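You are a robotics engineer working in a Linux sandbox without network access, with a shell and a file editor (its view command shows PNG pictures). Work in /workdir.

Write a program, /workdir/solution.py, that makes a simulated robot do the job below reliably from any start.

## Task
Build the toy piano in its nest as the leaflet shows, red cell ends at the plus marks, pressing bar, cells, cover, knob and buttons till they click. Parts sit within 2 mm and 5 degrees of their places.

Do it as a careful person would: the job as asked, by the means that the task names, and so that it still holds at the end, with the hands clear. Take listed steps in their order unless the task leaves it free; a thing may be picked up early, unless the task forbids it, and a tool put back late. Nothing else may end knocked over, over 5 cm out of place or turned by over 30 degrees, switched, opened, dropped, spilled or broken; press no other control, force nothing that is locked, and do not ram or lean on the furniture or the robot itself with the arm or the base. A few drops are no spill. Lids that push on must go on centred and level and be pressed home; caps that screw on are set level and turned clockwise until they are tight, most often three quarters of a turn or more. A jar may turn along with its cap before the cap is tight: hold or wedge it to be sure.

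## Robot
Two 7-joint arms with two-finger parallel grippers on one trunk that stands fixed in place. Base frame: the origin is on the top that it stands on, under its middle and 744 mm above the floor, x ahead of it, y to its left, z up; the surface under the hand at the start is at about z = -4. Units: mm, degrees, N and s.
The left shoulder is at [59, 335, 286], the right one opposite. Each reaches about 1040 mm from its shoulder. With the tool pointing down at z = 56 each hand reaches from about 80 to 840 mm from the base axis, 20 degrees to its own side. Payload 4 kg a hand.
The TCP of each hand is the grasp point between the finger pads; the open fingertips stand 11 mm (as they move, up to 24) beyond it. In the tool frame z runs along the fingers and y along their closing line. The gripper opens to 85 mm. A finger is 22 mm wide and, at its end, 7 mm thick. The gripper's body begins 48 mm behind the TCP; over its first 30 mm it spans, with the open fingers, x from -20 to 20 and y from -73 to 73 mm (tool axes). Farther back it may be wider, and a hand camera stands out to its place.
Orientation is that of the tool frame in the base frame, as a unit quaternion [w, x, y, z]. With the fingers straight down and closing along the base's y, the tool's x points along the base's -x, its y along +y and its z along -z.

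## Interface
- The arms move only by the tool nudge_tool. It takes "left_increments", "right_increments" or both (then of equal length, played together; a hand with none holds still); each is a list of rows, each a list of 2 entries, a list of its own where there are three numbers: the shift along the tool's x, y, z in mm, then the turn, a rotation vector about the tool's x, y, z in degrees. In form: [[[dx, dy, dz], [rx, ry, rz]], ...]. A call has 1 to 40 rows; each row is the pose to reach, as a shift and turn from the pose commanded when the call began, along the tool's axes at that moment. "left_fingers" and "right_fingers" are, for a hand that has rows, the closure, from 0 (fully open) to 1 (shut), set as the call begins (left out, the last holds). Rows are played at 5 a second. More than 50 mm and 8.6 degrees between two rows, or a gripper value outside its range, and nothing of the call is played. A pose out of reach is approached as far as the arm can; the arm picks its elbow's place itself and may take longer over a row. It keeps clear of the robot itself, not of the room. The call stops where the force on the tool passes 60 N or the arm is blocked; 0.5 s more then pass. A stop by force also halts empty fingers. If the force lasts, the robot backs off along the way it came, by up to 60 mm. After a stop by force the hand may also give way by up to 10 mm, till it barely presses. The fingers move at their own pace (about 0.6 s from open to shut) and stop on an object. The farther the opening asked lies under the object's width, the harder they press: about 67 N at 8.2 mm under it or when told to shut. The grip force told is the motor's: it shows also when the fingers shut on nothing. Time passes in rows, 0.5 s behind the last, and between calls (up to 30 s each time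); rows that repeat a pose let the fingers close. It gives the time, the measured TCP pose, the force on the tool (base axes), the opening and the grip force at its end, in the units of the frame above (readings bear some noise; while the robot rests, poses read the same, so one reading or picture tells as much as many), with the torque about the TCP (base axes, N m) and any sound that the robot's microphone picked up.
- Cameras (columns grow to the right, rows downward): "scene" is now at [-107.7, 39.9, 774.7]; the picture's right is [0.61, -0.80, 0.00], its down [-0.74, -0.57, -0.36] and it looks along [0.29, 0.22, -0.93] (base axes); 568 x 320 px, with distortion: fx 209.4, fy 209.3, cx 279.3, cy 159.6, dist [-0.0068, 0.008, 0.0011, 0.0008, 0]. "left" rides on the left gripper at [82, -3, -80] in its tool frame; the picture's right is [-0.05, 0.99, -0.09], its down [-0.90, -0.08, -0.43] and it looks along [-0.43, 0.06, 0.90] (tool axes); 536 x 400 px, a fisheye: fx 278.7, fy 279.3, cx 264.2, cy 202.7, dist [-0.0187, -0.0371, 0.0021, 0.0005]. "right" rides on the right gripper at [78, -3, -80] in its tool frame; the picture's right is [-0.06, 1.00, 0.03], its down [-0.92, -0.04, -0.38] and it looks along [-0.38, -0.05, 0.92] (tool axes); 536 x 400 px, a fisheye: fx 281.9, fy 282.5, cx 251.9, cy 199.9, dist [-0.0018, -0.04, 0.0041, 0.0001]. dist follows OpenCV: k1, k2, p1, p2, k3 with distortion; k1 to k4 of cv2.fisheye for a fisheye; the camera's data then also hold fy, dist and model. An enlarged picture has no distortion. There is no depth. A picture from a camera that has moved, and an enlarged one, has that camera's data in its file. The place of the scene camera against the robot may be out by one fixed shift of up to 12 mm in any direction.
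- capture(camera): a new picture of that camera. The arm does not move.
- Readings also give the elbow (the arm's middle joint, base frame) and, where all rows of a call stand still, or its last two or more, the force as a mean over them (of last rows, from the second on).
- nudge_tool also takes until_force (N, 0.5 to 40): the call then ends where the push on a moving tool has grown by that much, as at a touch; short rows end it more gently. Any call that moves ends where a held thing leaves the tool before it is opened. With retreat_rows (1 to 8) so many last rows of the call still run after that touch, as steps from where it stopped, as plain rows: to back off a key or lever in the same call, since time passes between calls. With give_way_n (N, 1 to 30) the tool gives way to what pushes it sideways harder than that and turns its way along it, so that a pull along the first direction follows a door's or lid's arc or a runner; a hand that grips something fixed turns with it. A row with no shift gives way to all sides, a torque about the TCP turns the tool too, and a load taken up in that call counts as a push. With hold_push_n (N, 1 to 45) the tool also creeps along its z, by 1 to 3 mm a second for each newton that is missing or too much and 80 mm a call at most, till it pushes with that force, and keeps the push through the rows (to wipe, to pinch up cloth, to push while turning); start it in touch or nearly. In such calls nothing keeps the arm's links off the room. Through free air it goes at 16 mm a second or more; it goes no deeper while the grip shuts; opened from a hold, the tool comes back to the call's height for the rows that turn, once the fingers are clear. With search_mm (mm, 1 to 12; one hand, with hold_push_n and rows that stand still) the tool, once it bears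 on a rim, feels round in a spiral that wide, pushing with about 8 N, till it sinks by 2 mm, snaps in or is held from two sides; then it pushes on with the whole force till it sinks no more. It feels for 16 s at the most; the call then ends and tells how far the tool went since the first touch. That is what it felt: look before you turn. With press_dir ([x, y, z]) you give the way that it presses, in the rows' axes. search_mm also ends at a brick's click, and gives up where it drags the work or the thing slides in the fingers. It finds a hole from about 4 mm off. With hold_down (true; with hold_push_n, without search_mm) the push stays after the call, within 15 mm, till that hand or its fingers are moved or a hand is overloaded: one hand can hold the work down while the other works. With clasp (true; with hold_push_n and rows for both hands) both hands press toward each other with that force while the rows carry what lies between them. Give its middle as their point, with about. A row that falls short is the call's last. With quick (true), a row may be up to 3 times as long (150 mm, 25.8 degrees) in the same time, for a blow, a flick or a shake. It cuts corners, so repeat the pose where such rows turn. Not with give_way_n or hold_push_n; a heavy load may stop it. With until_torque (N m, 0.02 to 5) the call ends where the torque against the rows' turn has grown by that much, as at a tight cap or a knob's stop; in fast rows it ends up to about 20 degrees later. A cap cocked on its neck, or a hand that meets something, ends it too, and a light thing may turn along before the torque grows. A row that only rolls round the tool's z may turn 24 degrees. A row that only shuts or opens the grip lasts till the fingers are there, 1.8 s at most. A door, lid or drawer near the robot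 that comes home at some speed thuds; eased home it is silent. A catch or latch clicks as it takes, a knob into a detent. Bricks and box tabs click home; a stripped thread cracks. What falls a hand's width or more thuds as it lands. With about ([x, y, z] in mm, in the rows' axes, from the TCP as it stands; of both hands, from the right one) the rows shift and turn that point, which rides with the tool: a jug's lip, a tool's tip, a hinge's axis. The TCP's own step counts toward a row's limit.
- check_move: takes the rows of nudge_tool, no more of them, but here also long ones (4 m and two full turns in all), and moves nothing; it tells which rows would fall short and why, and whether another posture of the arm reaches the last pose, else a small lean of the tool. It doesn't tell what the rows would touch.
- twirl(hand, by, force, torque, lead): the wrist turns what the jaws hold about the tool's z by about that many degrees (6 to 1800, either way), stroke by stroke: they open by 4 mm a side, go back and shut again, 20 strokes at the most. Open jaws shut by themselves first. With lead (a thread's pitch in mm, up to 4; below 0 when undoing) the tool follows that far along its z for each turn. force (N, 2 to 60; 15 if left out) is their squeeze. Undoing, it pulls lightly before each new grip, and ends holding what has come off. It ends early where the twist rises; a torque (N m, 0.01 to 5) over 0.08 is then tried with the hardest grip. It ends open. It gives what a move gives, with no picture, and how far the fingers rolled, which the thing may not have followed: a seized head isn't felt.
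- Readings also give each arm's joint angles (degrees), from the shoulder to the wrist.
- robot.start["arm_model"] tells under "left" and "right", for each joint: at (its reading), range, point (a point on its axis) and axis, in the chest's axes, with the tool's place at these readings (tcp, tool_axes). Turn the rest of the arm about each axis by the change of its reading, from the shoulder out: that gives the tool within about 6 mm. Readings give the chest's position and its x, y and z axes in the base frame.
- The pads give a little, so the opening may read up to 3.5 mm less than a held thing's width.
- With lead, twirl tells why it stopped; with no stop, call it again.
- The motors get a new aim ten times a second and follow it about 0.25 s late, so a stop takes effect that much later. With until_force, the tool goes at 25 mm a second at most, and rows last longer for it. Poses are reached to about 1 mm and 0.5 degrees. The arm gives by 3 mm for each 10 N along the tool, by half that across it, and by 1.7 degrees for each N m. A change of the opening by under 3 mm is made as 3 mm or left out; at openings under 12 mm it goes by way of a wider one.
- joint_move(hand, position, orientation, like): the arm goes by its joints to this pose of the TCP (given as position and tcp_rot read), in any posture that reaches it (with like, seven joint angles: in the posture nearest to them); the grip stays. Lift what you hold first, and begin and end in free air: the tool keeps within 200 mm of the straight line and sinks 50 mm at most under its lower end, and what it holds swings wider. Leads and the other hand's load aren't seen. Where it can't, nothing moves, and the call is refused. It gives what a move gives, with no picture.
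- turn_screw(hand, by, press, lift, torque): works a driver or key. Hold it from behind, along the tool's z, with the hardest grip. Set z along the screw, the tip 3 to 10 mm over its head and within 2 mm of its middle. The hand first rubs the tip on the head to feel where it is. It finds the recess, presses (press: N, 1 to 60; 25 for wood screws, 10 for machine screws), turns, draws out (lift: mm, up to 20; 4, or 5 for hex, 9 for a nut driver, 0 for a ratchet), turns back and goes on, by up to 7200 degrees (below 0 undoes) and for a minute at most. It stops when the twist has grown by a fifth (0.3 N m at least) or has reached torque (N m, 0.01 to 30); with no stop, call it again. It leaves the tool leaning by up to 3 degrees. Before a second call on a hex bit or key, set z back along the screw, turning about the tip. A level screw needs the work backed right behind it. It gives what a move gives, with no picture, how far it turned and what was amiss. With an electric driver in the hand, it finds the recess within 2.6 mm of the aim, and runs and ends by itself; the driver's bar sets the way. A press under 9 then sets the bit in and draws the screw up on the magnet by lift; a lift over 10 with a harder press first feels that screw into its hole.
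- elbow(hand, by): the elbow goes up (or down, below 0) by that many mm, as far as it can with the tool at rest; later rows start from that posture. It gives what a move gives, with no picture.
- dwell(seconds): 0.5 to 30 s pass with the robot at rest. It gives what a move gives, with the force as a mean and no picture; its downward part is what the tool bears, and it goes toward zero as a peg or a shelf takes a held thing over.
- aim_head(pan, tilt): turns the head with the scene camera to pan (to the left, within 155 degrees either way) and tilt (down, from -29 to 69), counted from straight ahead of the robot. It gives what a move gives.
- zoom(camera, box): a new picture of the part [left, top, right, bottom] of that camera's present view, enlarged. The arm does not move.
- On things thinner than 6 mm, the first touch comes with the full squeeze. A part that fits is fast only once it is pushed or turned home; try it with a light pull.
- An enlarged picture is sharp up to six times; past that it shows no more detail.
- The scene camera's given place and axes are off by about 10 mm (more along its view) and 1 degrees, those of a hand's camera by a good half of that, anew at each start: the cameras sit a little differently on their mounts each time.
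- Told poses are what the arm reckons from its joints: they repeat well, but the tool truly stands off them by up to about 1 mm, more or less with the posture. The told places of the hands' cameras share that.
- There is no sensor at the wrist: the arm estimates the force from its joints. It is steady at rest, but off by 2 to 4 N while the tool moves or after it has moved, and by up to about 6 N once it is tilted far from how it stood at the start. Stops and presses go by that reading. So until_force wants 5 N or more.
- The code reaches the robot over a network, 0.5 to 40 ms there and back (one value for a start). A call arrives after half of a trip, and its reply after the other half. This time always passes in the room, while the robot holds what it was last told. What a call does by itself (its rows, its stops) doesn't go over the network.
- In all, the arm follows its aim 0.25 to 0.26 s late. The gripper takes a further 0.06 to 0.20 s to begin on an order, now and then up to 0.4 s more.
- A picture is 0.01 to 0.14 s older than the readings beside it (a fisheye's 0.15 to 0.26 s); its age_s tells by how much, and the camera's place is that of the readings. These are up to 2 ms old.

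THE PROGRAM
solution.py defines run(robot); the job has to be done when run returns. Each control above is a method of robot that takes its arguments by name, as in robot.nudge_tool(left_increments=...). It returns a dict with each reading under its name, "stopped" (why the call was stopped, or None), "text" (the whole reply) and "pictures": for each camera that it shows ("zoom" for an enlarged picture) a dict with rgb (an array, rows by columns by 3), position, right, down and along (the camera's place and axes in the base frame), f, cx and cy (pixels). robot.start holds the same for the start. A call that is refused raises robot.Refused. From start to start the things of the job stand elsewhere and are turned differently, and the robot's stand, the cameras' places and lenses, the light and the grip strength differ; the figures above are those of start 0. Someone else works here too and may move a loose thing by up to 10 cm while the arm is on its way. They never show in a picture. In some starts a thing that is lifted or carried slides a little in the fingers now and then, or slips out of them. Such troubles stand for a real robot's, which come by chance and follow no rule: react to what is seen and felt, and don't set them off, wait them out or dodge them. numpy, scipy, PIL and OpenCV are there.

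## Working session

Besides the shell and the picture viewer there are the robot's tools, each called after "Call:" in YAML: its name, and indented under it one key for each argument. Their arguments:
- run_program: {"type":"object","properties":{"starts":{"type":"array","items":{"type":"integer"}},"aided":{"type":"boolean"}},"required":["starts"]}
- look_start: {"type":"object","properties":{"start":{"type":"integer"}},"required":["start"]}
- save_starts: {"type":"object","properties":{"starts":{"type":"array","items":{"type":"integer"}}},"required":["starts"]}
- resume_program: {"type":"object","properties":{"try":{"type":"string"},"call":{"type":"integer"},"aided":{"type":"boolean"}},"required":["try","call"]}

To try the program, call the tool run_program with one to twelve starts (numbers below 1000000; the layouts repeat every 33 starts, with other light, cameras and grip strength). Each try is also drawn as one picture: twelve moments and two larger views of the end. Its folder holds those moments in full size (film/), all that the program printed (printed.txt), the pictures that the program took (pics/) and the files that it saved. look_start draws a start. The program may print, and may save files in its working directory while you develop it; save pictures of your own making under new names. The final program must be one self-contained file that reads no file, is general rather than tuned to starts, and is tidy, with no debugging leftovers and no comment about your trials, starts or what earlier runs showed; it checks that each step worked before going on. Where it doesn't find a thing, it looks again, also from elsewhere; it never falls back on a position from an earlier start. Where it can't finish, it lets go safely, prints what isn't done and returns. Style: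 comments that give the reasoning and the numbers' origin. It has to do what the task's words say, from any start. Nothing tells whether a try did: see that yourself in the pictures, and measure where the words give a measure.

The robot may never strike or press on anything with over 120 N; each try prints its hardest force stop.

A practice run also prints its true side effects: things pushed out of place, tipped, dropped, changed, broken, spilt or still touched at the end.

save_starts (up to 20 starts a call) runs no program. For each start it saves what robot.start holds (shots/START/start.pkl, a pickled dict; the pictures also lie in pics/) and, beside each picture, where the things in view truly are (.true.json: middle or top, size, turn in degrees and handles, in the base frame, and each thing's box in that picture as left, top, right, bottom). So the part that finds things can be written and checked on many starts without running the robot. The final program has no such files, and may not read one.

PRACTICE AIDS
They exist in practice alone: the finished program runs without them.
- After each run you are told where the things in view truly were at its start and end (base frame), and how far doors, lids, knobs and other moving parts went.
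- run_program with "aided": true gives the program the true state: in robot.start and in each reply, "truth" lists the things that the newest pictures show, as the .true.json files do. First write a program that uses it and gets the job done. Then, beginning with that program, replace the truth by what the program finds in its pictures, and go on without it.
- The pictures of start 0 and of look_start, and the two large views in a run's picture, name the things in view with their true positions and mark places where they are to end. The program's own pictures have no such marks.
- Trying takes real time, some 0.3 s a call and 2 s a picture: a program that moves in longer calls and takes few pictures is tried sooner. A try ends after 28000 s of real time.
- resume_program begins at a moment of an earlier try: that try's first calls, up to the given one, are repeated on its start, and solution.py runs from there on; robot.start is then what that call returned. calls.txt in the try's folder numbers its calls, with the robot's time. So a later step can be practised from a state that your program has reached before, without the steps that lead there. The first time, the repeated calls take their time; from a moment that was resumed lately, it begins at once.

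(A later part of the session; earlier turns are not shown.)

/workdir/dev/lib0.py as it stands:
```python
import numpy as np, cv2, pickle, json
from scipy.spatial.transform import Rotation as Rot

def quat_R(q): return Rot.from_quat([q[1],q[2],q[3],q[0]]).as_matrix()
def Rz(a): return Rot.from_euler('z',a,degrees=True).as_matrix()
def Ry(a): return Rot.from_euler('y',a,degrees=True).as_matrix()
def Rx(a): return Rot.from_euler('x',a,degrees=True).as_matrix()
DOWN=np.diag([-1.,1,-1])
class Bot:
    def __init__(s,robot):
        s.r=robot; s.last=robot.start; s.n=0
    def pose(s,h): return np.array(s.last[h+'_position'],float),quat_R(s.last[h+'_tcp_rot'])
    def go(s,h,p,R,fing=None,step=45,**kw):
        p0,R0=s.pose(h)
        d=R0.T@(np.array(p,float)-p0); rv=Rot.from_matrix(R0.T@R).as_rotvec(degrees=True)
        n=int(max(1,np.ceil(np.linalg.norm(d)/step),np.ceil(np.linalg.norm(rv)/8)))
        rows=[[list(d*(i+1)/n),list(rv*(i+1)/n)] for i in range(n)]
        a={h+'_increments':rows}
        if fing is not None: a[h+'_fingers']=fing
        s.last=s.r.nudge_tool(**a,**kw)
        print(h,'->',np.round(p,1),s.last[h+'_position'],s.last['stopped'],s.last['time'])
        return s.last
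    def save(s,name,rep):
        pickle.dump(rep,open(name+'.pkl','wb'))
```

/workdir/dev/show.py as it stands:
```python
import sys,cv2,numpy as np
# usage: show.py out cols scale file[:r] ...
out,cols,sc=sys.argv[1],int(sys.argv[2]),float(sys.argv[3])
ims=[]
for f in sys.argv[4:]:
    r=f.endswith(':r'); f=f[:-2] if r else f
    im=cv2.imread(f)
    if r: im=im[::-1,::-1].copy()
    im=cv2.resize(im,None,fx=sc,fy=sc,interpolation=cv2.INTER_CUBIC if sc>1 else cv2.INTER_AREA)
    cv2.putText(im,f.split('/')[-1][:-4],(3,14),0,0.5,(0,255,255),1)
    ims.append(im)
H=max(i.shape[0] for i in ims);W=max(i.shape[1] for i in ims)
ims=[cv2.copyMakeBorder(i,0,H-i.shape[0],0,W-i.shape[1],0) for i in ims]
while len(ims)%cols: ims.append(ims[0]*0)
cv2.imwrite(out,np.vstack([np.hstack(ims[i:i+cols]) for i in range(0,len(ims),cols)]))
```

View /workdir/v/a.png

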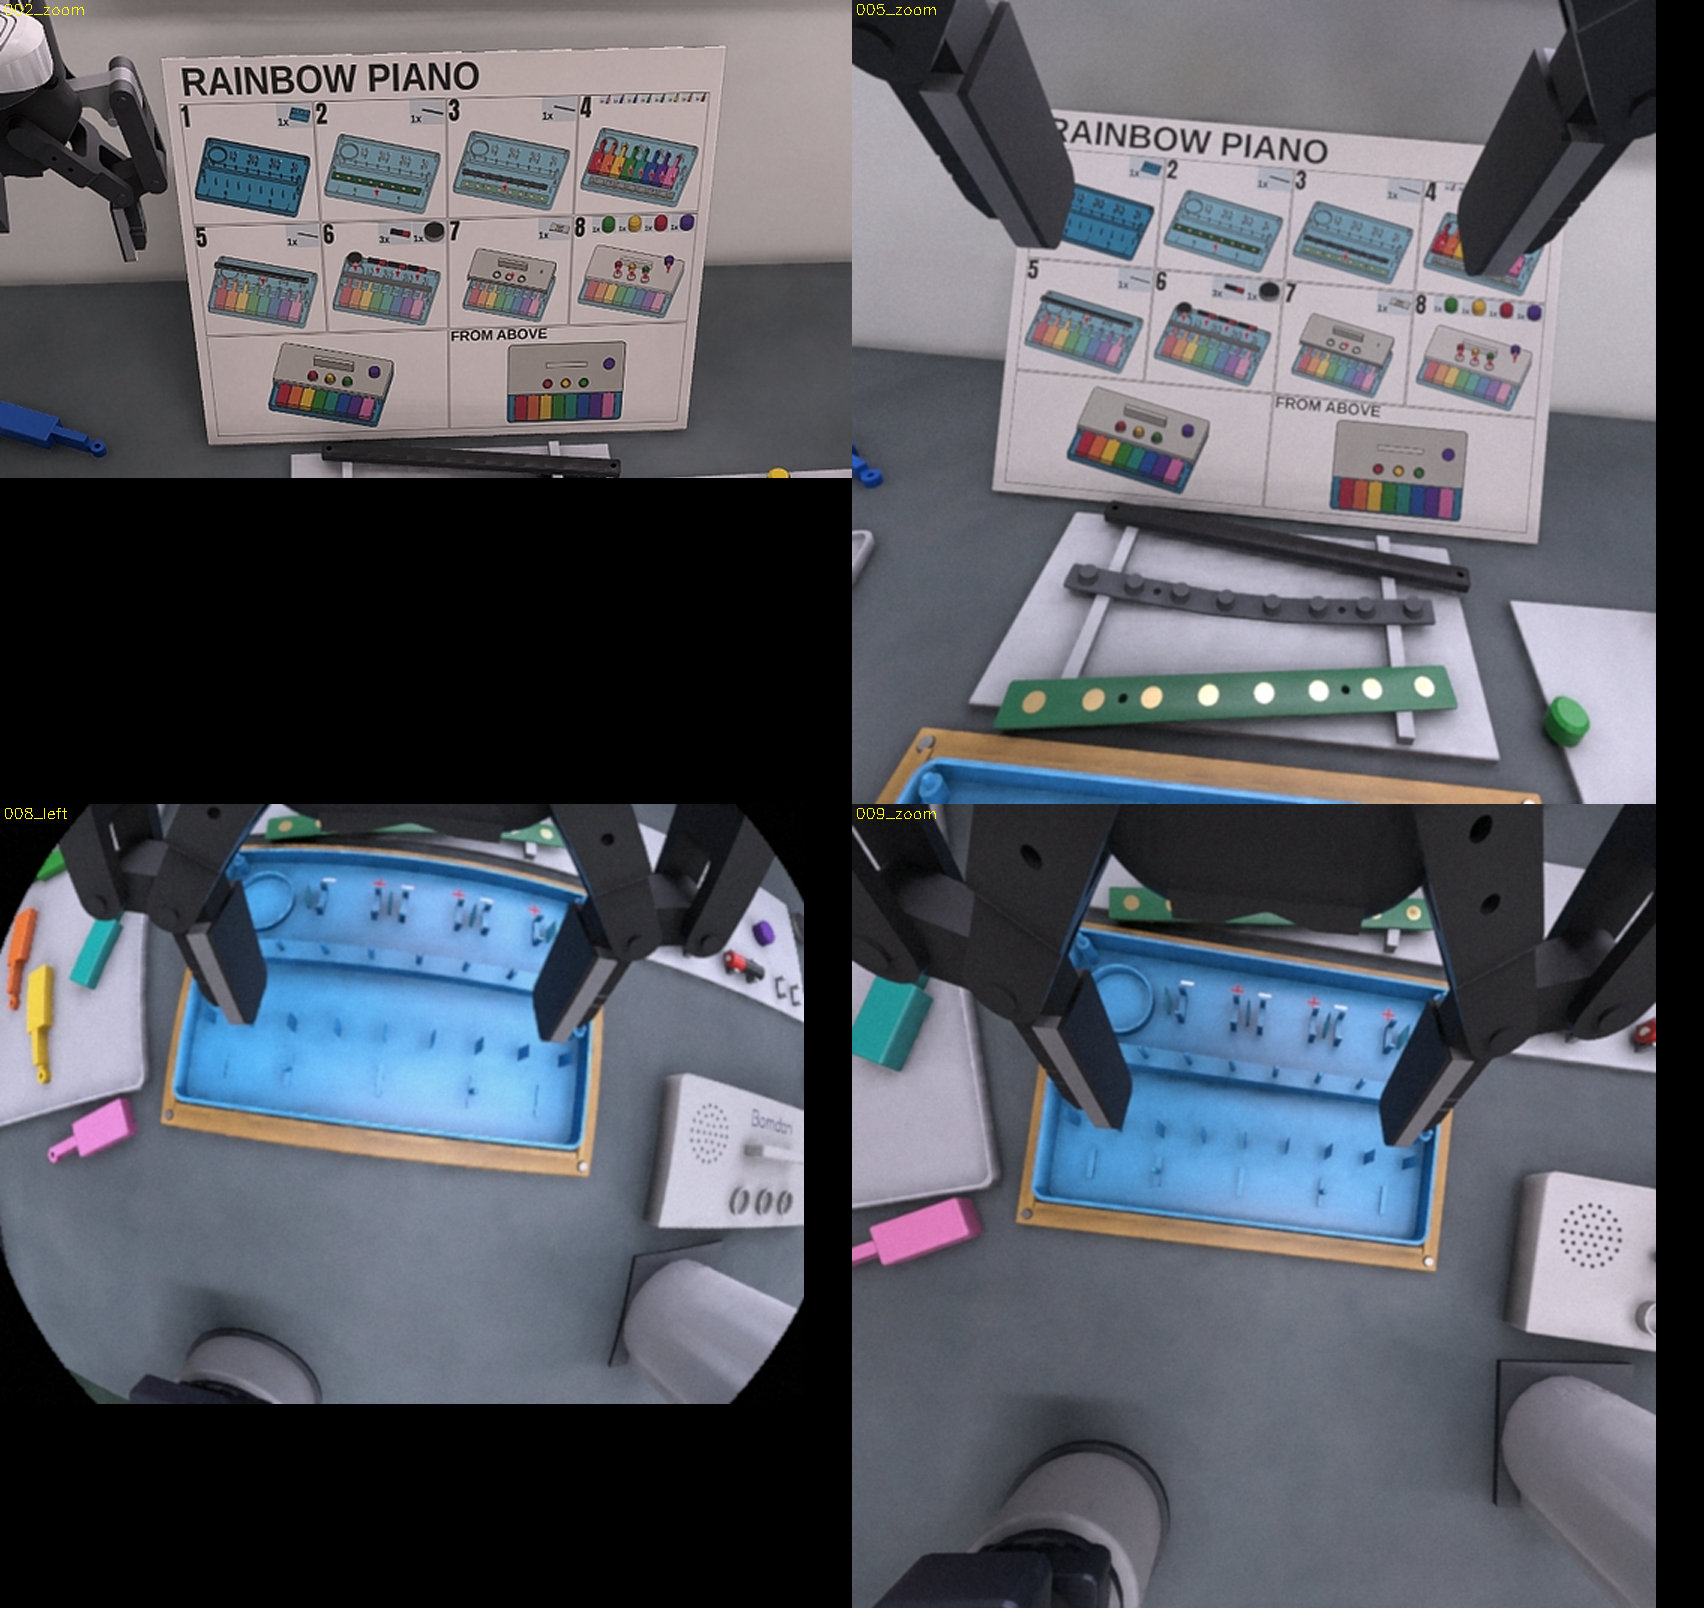

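```bash
cd /workdir && cat >> dev/lib0.py <<'E'
def proj(c,P):
    P=np.atleast_2d(P).astype(float)
    q=(P-c['position'])@np.array([c['right'],c['down'],c['along']]).T
    if c.get('model')=='fisheye':
        r=np.hypot(q[:,0],q[:,1]); th=np.arctan2(r,q[:,2]); k=c['dist']
        td=th*(1+k[0]*th**2+k[1]*th**4+k[2]*th**6+k[3]*th**8)
        s=td/np.maximum(r,1e-9)
        return np.c_[c['f']*q[:,0]*s+c['cx'],c['fy']*q[:,1]*s+c['cy']]
    return np.c_[c['f']*q[:,0]/q[:,2]+c['cx'],c.get('fy',c['f'])*q[:,1]/q[:,2]+c['cy']]
class Bot2(Bot):
    def __init__(s,robot):
        Bot.__init__(s,robot); s.mount={}; s.log=[]
        for h in ('left','right'):
            c=robot.start['pictures'][h]; p,R=s.pose(h)
            s.mount[h]=dict(c,position=R.T@(c['position']-p),right=R.T@c['right'],down=R.T@c['down'],along=R.T@c['along'])
    def cam(s,h):
        if h=='scene': return s.r.start['pictures']['scene']
        p,R=s.pose(h); m=s.mount[h]
        return dict(m,position=p+R@m['position'],right=R@m['right'],down=R@m['down'],along=R@m['along'])
    def zoom(s,h,P,half,tag=''):
        c=s.cam(h); u=proj(c,P)[0]; d=np.linalg.norm(np.array(P)-c['position'])
        w=half/d*c['f']; H,W=c['rgb'].shape[:2]
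        box=[int(max(0,u[0]-w)),int(max(0,u[1]-w)),int(min(W,u[0]+w)),int(min(H,u[1]+w))]
        r=s.r.zoom(camera=h,box=box); z=r['pictures']['zoom']
        print('zoom',len(s.log),tag,box,r['text'],z['f'],z['cx'],z['cy'],z['rgb'].shape,z['along'],c['along'].round(4))
        cv2.imwrite(f'z{len(s.log):02d}_{tag}.png',z['rgb'][:,:,::-1])
        s.log.append(dict(z,tag=tag,hand=h,pose=s.pose(h) if h!='scene' else None)); pickle.dump(s.log,open('log.pkl','wb'))
    def view(s,h,P,dist,yaw=0,pitch=0,roll=0,off=12,**kw):
        R=Rz(yaw)@Rx(roll)@Ry(pitch)@DOWN; m=s.mount[h]
        a=R@(m['along']*np.cos(np.radians(off))-m['down']*np.sin(np.radians(off)))
        s.go(h,np.array(P)-a*dist-R@m['position'],R,**kw); s.last=s.r.dwell(seconds=0.5)
E
cat dev/lib0.py > solution.py; cat >> solution.py <<'E'
def run(robot):
    b=Bot2(robot)
    b.go('right',[400,-450,300],DOWN)
    for i,box in enumerate([[232,38,290,66],[280,38,340,66],[232,62,290,88],[280,62,340,88],[232,82,290,110],[280,82,340,110]]):
        r=robot.zoom(camera='scene',box=box); cv2.imwrite(f'leaf{i}.png',r['pictures']['zoom']['rgb'][:,:,::-1]); print(r['text'])
    b.zoom('scene',[290,-100,0],110,'scene_base')
    b.view('left',[290,-100,0],220,off=15)
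    b.zoom('left',[290,-100,0],150,'base')
    for x in (245,325):
        for y in (-10,-90,-170): b.zoom('left',[x+(y+90)*0.08,y,0],55,'b')
    b.view('left',[290,-100,0],220,yaw=-50,pitch=-25,off=10)
    for x in (245,325):
        for y in (-10,-90,-170): b.zoom('left',[x+(y+90)*0.08,y,0],50,'c')
    b.view('left',[268,195,6],170,yaw=-70,pitch=-25,off=10)
    b.zoom('left',[268,195,6],55,'key')
    b.view('left',[268,195,6],170,yaw=-70,pitch=0,off=20)
    b.zoom('left',[268,195,6],55,'key')
    b.go('left',[400,300,300],DOWN)
    b.view('right',[400,-380,0],200,pitch=-25,off=10)
    b.zoom('right',[400,-380,0],120,'tray')
    b.zoom('right',[358,-311,12],40,'cell')
    b.zoom('right',[420,-340,5],50,'but')
    b.zoom('right',[400,-440,5],50,'knob')
    b.view('right',[445,-556,2],170,pitch=-25,off=10)
    b.zoom('right',[445,-556,2],35,'spk')
    b.go('right',[300,-450,200],DOWN)
    b.view('right',[182,-415,30],230,yaw=90,pitch=0,off=20)
    b.zoom('right',[182,-415,30],140,'cover')
    b.zoom('right',[182,-415,30],60,'cover')
    b.zoom('right',[170,-500,30],50,'cover')
E
```

```text
(no output)
```

Call:
run_program:
  starts: [2]
  aided: true

```text
start 2: the program ran to its end; ended at 35 s after 47 calls; force stops 0; side effects: none; picture: runs/005_start2/film.png
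truly, at the start (base frame, mm): contact board middle [419.0, -106.0, 10.0], turned -86.0 degrees; dome strip middle [473.0, -110.0, 11.0], turned -94.0 degrees; red piano key middle [222.0, 404.0, 3.0], turned 110.0 degrees; orange piano key middle [333.0, 257.0, 6.0], turned 100.0 degrees; yellow piano key middle [268.0, 195.0, 6.0], turned 106.0 degrees; green piano key middle [431.0, 260.0, 6.0], turned 8.0 degrees; teal piano key middle [344.0, 131.0, 6.0], turned -109.0 degrees; blue piano key middle [587.0, 209.0, 3.0], turned 154.0 degrees; purple piano key middle [396.0, 380.0, 6.0], turned -79.0 degrees; pink piano key middle [182.0, 128.0, 3.0], turned 23.0 degrees; large speaker middle [445.0, -556.0, 2.0], turned 63.0 degrees; key bar middle [512.0, -128.0, 13.0], turned 79.0 degrees; dry cell middle [358.0, -311.0, 12.0], turned 87.0 degrees; dry cell middle [353.0, -397.0, 12.0], turned 87.0 degrees; dry cell middle [275.0, -543.0, 3.0], turned -38.0 degrees; piano cover middle [182.0, -415.0, 19.0], turned -97.0 degrees
truly, at the end (base frame, mm): contact board middle [419.0, -106.0, 10.0], turned -86.0 degrees; dome strip middle [473.0, -110.0, 11.0], turned -94.0 degrees; red piano key middle [222.0, 404.0, 3.0], turned 110.0 degrees; orange piano key middle [333.0, 257.0, 6.0], turned 100.0 degrees; yellow piano key middle [268.0, 195.0, 6.0], turned 106.0 degrees; green piano key middle [431.0, 260.0, 6.0], turned 8.0 degrees; teal piano key middle [344.0, 131.0, 6.0], turned -109.0 degrees; blue piano key middle [587.0, 209.0, 3.0], turned 154.0 degrees; purple piano key middle [396.0, 380.0, 6.0], turned -79.0 degrees; pink piano key middle [182.0, 128.0, 3.0], turned 23.0 degrees; large speaker middle [445.0, -556.0, 2.0], turned 63.0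 degrees; key bar middle [512.0, -128.0, 13.0], turned 79.0 degrees; dry cell middle [358.0, -311.0, 12.0], turned 87.0 degrees; dry cell middle [353.0, -397.0, 12.0], turned 87.0 degrees; dry cell middle [275.0, -543.0, 3.0], turned -38.0 degrees; piano cover middle [182.0, -415.0, 19.0], turned -97.0 degrees
imes; it has an f, cx and cy of its own 746.3 -161.3 563.6 (536, 536, 3) [ 0.4551 -0.6351 -0.6241] [ 0.4556 -0.6341 -0.6246]
zoom 12 c [242, 115, 354, 227] 4.45 times; it has an f, cx and cy of its own 1146.4 83.9 418.7 (536, 536, 3) [ 0.4551 -0.6351 -0.6241] [ 0.4556 -0.6341 -0.6246]
zoom 13 c [192, 160, 286, 254] 5.54 times; it has an f, cx and cy of its own 1426.4 390.5 238.9 (536, 536, 3) [ 0.4551 -0.6352 -0.6241] [ 0.4556 -0.6341 -0.6246]
left -> [269.1 209.7  99.4] [269.2, 66.4, 116.2] None 14.1
zoom 14 key [310, 0, 490, 54] 1.08 times; it has an f, cx and cy of its own 278.3 -60.9 596.5 (536, 536, 3) [ 0.3424 -0.7005 -0.6263] [ 0.3419 -0.6995 -0.6274]
left -> [294.  144.5 102. ] [293.0, 144.8, 101.9] None 17.0
zoom 15 key [176, 28, 344, 196] 2.60 times; it has an f, cx and cy of its own 670.5 268.5 551.4 (536, 536, 3) [ 0.0962 -0.4382 -0.8937] [ 0.0956 -0.4364 -0.8945]
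left -> [400 300 300] [400.9, 300.4, 300.6] None 20.4
right -> [ 381.3 -387.3  114.7] [382.2, -389.3, 119.0] None 23.7
zoom 16 tray [88, 0, 422, 318] 1.06 times; it has an f, cx and cy of its own 301.1 261.8 358.3 (536, 536, 3) [ 0.752   0.0531 -0.657 ] [ 0.7522  0.0523 -0.6569]
zoom 17 cell [304, 48, 424, 168] 3.03 times; it has an f, cx and cy of its own 860.9 -159.1 639.6 (536, 536, 3) [ 0.752   0.0531 -0.657 ] [ 0.7522  0.0523 -0.6569]
zoom 18 but [243, 109, 372, 238] 3.75 times; it has an f, cx and cy of its own 1065.0 36.9 398.7 (536, 536, 3) [ 0.752   0.0531 -0.657 ] [ 0.7522  0.0523 -0.6569]
zoom 19 knob [102, 92, 241, 231] 3.21 times; it has an f, cx and cy of its own 910.4 572.7 433.6 (536, 536, 3) [ 0.752   0.0531 -0.657 ] [ 0.7522  0.0523 -0.6569]
right -> [ 445.4 -561.4   93.6] [445.2, -560.5, 93.5] None 27.3
zoom 20 spk [192, 97, 309, 214] 4.29 times; it has an f, cx and cy of its own 1216.8 277.2 492.0 (536, 536, 3) [ 0.7589  0.0527 -0.649 ] [ 0.7591  0.0535 -0.6488]
right -> [ 300 -450  200] [299.6, -451.1, 198.8] None 30.6
right -> [ 193.5 -351.6  177.3] [193.2, -351.2, 177.7] None 33.8
zoom 21 cover [78, 0, 423, 277] 1.01 times; it has an f, cx and cy of its own 286.7 272.6 383.5 (536, 536, 3) [-0.0542  0.4165 -0.9076] [-0.0533  0.4167 -0.9075]
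zoom 22 cover [177, 30, 325, 178] 2.96 times; it has an f, cx and cy of its own 840.7 273.5 613.8 (536, 536, 3) [-0.0541  0.4165 -0.9076] [-0.0533  0.4167 -0.9075]
zoom 23 cover [202, 0, 320, 62] 3.60 times; it has an f, cx and cy of its own 1021.8 227.4 1013.3 (536, 536, 3) [-0.0541  0.4165 -0.9076] [-0.0533  0.4167 -0.9075]
```

```bash
cd /workdir; P=runs/005_start2; ls $P; cut -c1-150 $P/printed.txt | head -22; python3 dev/show.py v/a.png 2 1.5 $P/leaf*.png; python3 dev/show.py v/b.png 3 1.1 $P/z05*:r $P/z06_b.png:r $P/z07_b.png:r $P/z02_b.png:r $P/z03_b.png:r $P/z04_b.png:r 2>/dev/null || python3 dev/show.py v/b.png 3 1.1 $P/z05_b.png:r $P/z06_b.png:r $P/z07_b.png:r $P/z02_b.png:r $P/z03_b.png:r $P/z04_b.png:r; python3 dev/show.py v/c.png 3 1.1 $P/z11_c.png:r $P/z12_c.png:r $P/z13_c.png:r $P/z08_c.png:r $P/z09_c.png:r $P/z10_c.png:r
```

```text
calls.txt
film
film.png
leaf0.png
leaf1.png
leaf2.png
leaf3.png
leaf4.png
leaf5.png
log.pkl
pics
printed.txt
solution.py
z00_scene_base.png
z01_base.png
z02_b.png
z03_b.png
z04_b.png
z05_b.png
z06_b.png
z07_b.png
z08_c.png
z09_c.png
z10_c.png
z11_c.png
z12_c.png
z13_c.png
z14_key.png
z15_key.png
z16_tray.png
z17_cell.png
z18_but.png
z19_knob.png
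z20_spk.png
z21_cover.png
z22_cover.png
z23_cover.png
right -> [ 400 -450  300] [400.7, -449.8, 300.2] None 2.3
9.70 times; it has an f, cx and cy of its own
9.41 times; it has an f, cx and cy of its own
9.73 times; it has an f, cx and cy of its own
9.42 times; it has an f, cx and cy of its own
9.74 times; it has an f, cx and cy of its own
9.45 times; it has an f, cx and cy of its own
zoom 0 scene_base [267, 131, 328, 193] 5.15 times; it has an f, cx and cy of its own 1253.0 227.7 126.6 (319, 568, 3) [ 0.461  -0.0609 -0.8853] [ 0.46
left -> [322.  -89.7 142.7] [322.6, -89.8, 143.5] None 5.3
zoom 1 base [85, 0, 435, 308] 0.97 times; it has an f, cx and cy of its own 248.8 268.3 357.9 (536, 536, 3) [ 0.4412 -0.0608 -0.8953] [ 0.4412 -0.0613
zoom 2 b [307, 34, 431, 158] 2.78 times; it has an f, cx and cy of its own 717.3 -132.9 658.3 (536, 536, 3) [ 0.4412 -0.0608 -0.8953] [ 0.4412 -0.0613
zoom 3 b [208, 14, 339, 145] 3.02 times; it has an f, cx and cy of its own 778.2 215.2 710.2 (536, 536, 3) [ 0.4412 -0.0608 -0.8953] [ 0.4412 -0.0613 
zoom 4 b [118, 13, 240, 135] 2.77 times; it has an f, cx and cy of its own 712.7 569.9 724.8 (536, 536, 3) [ 0.4412 -0.0608 -0.8953] [ 0.4412 -0.0613 
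zoom 5 b [298, 126, 415, 243] 3.76 times; it has an f, cx and cy of its own 969.2 -143.4 346.5 (536, 536, 3) [ 0.4412 -0.0608 -0.8953] [ 0.4412 -0.061
zoom 6 b [208, 111, 332, 234] 4.08 times; it has an f, cx and cy of its own 1049.9 223.9 398.1 (536, 536, 3) [ 0.4412 -0.0608 -0.8953] [ 0.4412 -0.061
zoom 7 b [125, 104, 242, 221] 3.90 times; it has an f, cx and cy of its own 1003.4 607.0 446.9 (536, 536, 3) [ 0.4412 -0.0608 -0.8953] [ 0.4412 -0.061
left -> [267.6 -58.4 130.9] [267.3, -59.0, 130.2] None 9.4
zoom 8 c [230, 0, 379, 123] 2.66 times; it has an f, cx and cy of its own 684.6 100.7 745.3 (536, 536, 3) [ 0.4551 -0.6351 -0.6241] [ 0.4556 -0.6341 -
zoom 9 c [159, 55, 287, 183] 3.48 times; it has an f, cx and cy of its own 896.4 423.5 602.0 (536, 536, 3) [ 0.4551 -0.6351 -0.6241] [ 0.4556 -0.6341 
zoom 10 c [122, 119, 223, 221] 4.46 times; it has an f, cx and cy of its own 1148.8 702.8 431.7 (536, 536, 3) [ 0.4552 -0.6351 -0.6241] [ 0.4556 -0.63
zoom 11 c [315, 62, 439, 186] 2.90 times; it has an f, cx and cy of its own 746.3 -161.3 563.6 (536, 536, 3) [ 0.4551 -0.6351 -0.6241] [ 0.4556 -0.634
zoom 12 c [242, 115, 354, 227] 4.45 times; it has an f, cx and cy of its own 1146.4 83.9 418.7 (536, 536, 3) [ 0.4551 -0.6351 -0.6241] [ 0.4556 -0.634
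```

View /workdir/v/a.png

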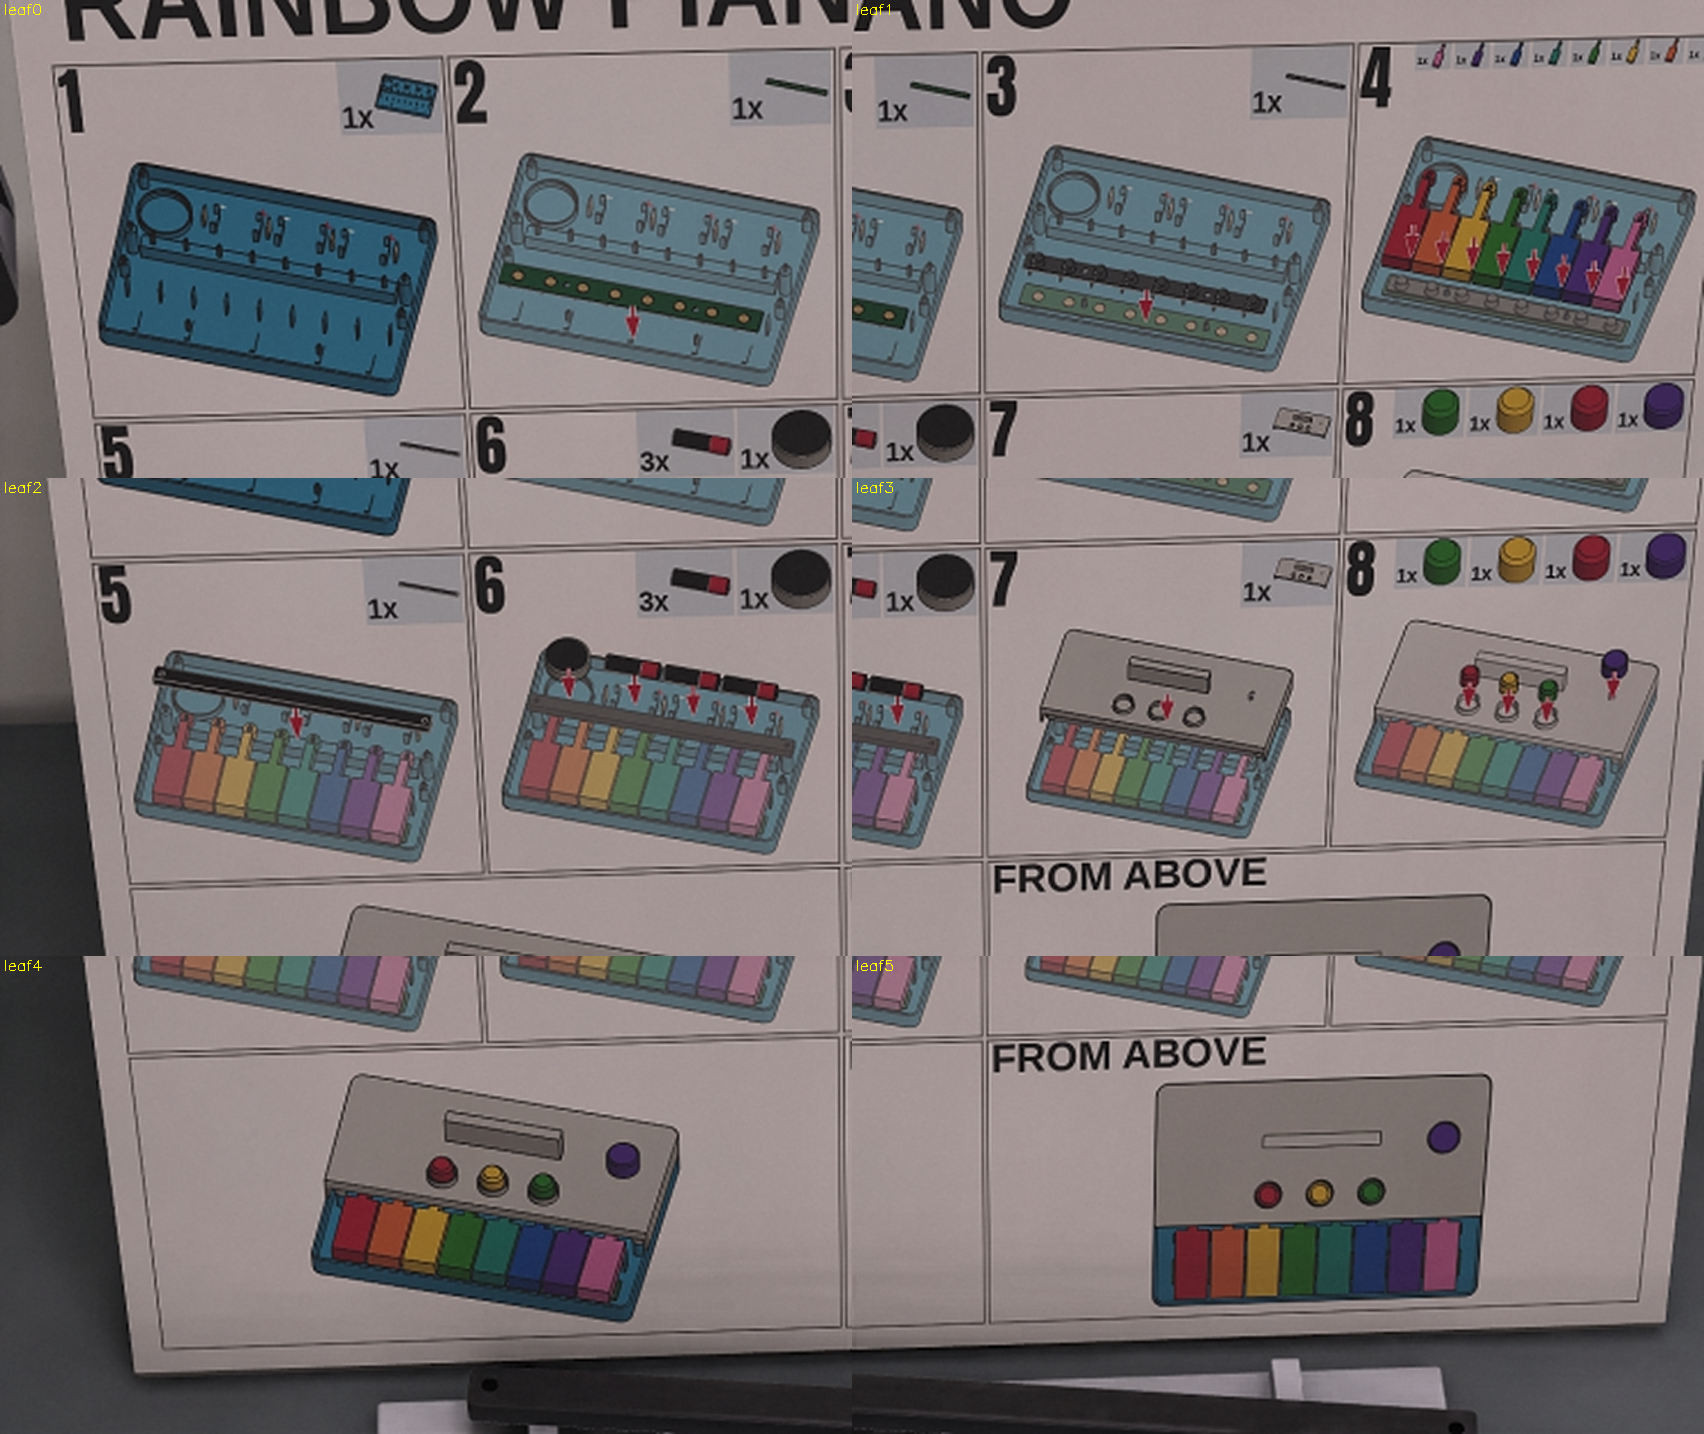

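View /workdir/v/b.png

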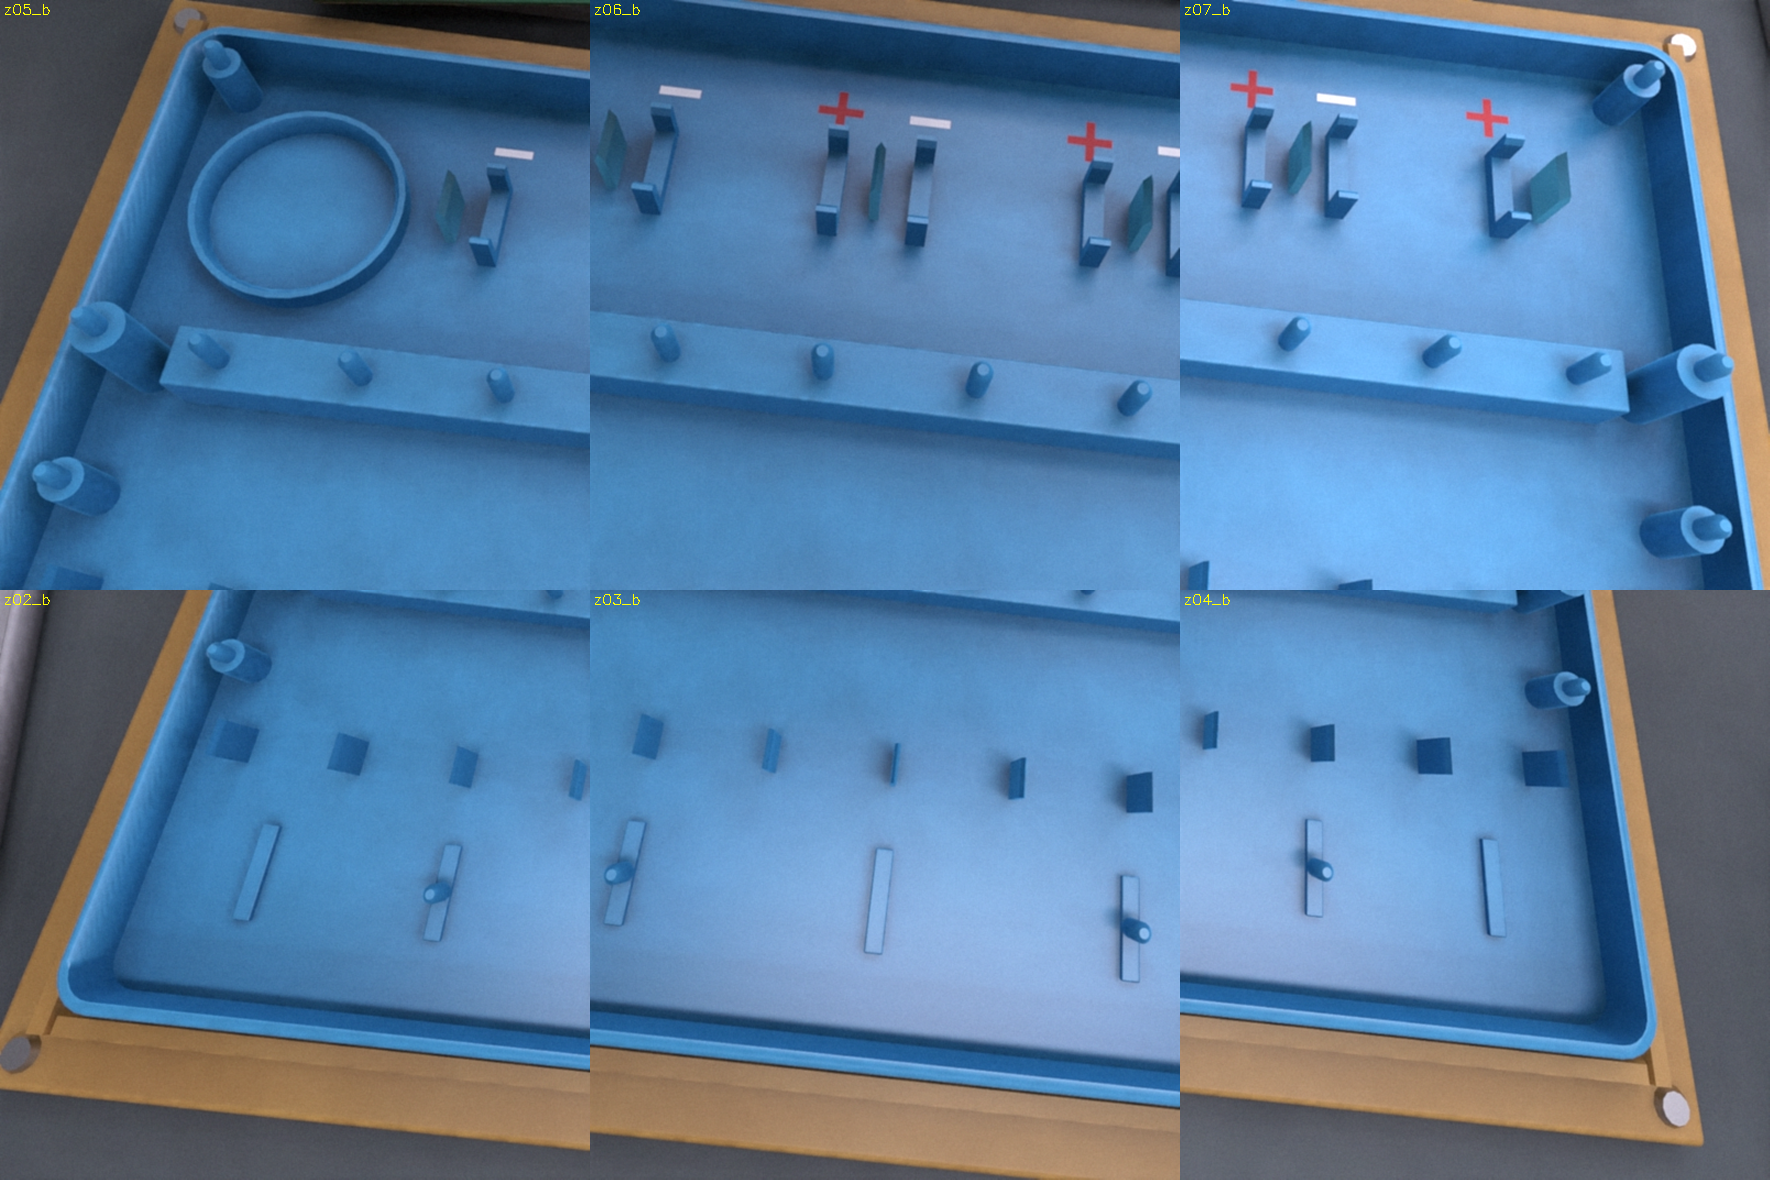

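View /workdir/v/c.png

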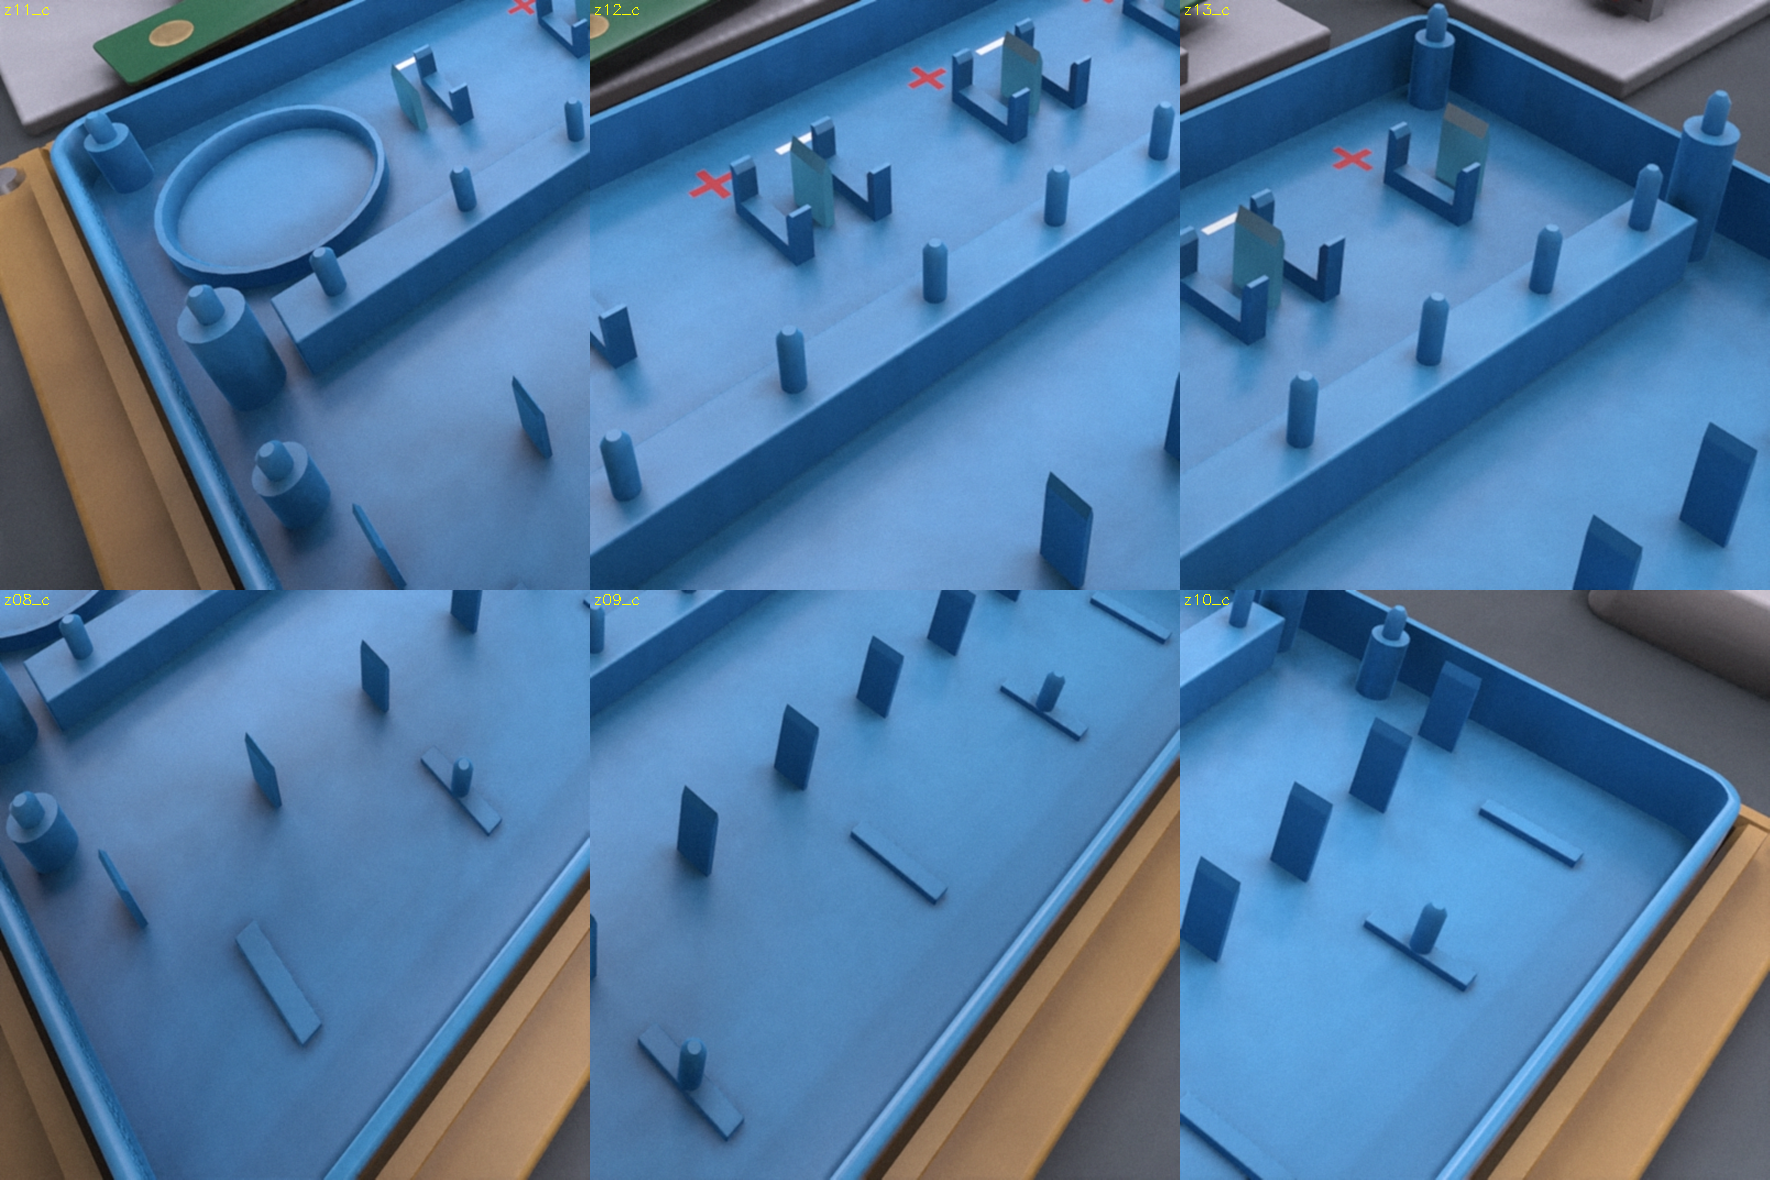

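```bash
cd /workdir && P=runs/005_start2; python3 dev/show.py v/a.png 3 1.05 $P/z15_key.png:r $P/z16_tray.png:r $P/z17_cell.png:r $P/z18_but.png:r $P/z19_knob.png:r $P/z20_spk.png:r $P/z21_cover.png:r $P/z22_cover.png:r $P/z23_cover.png:r
```

```text
(no output)
```

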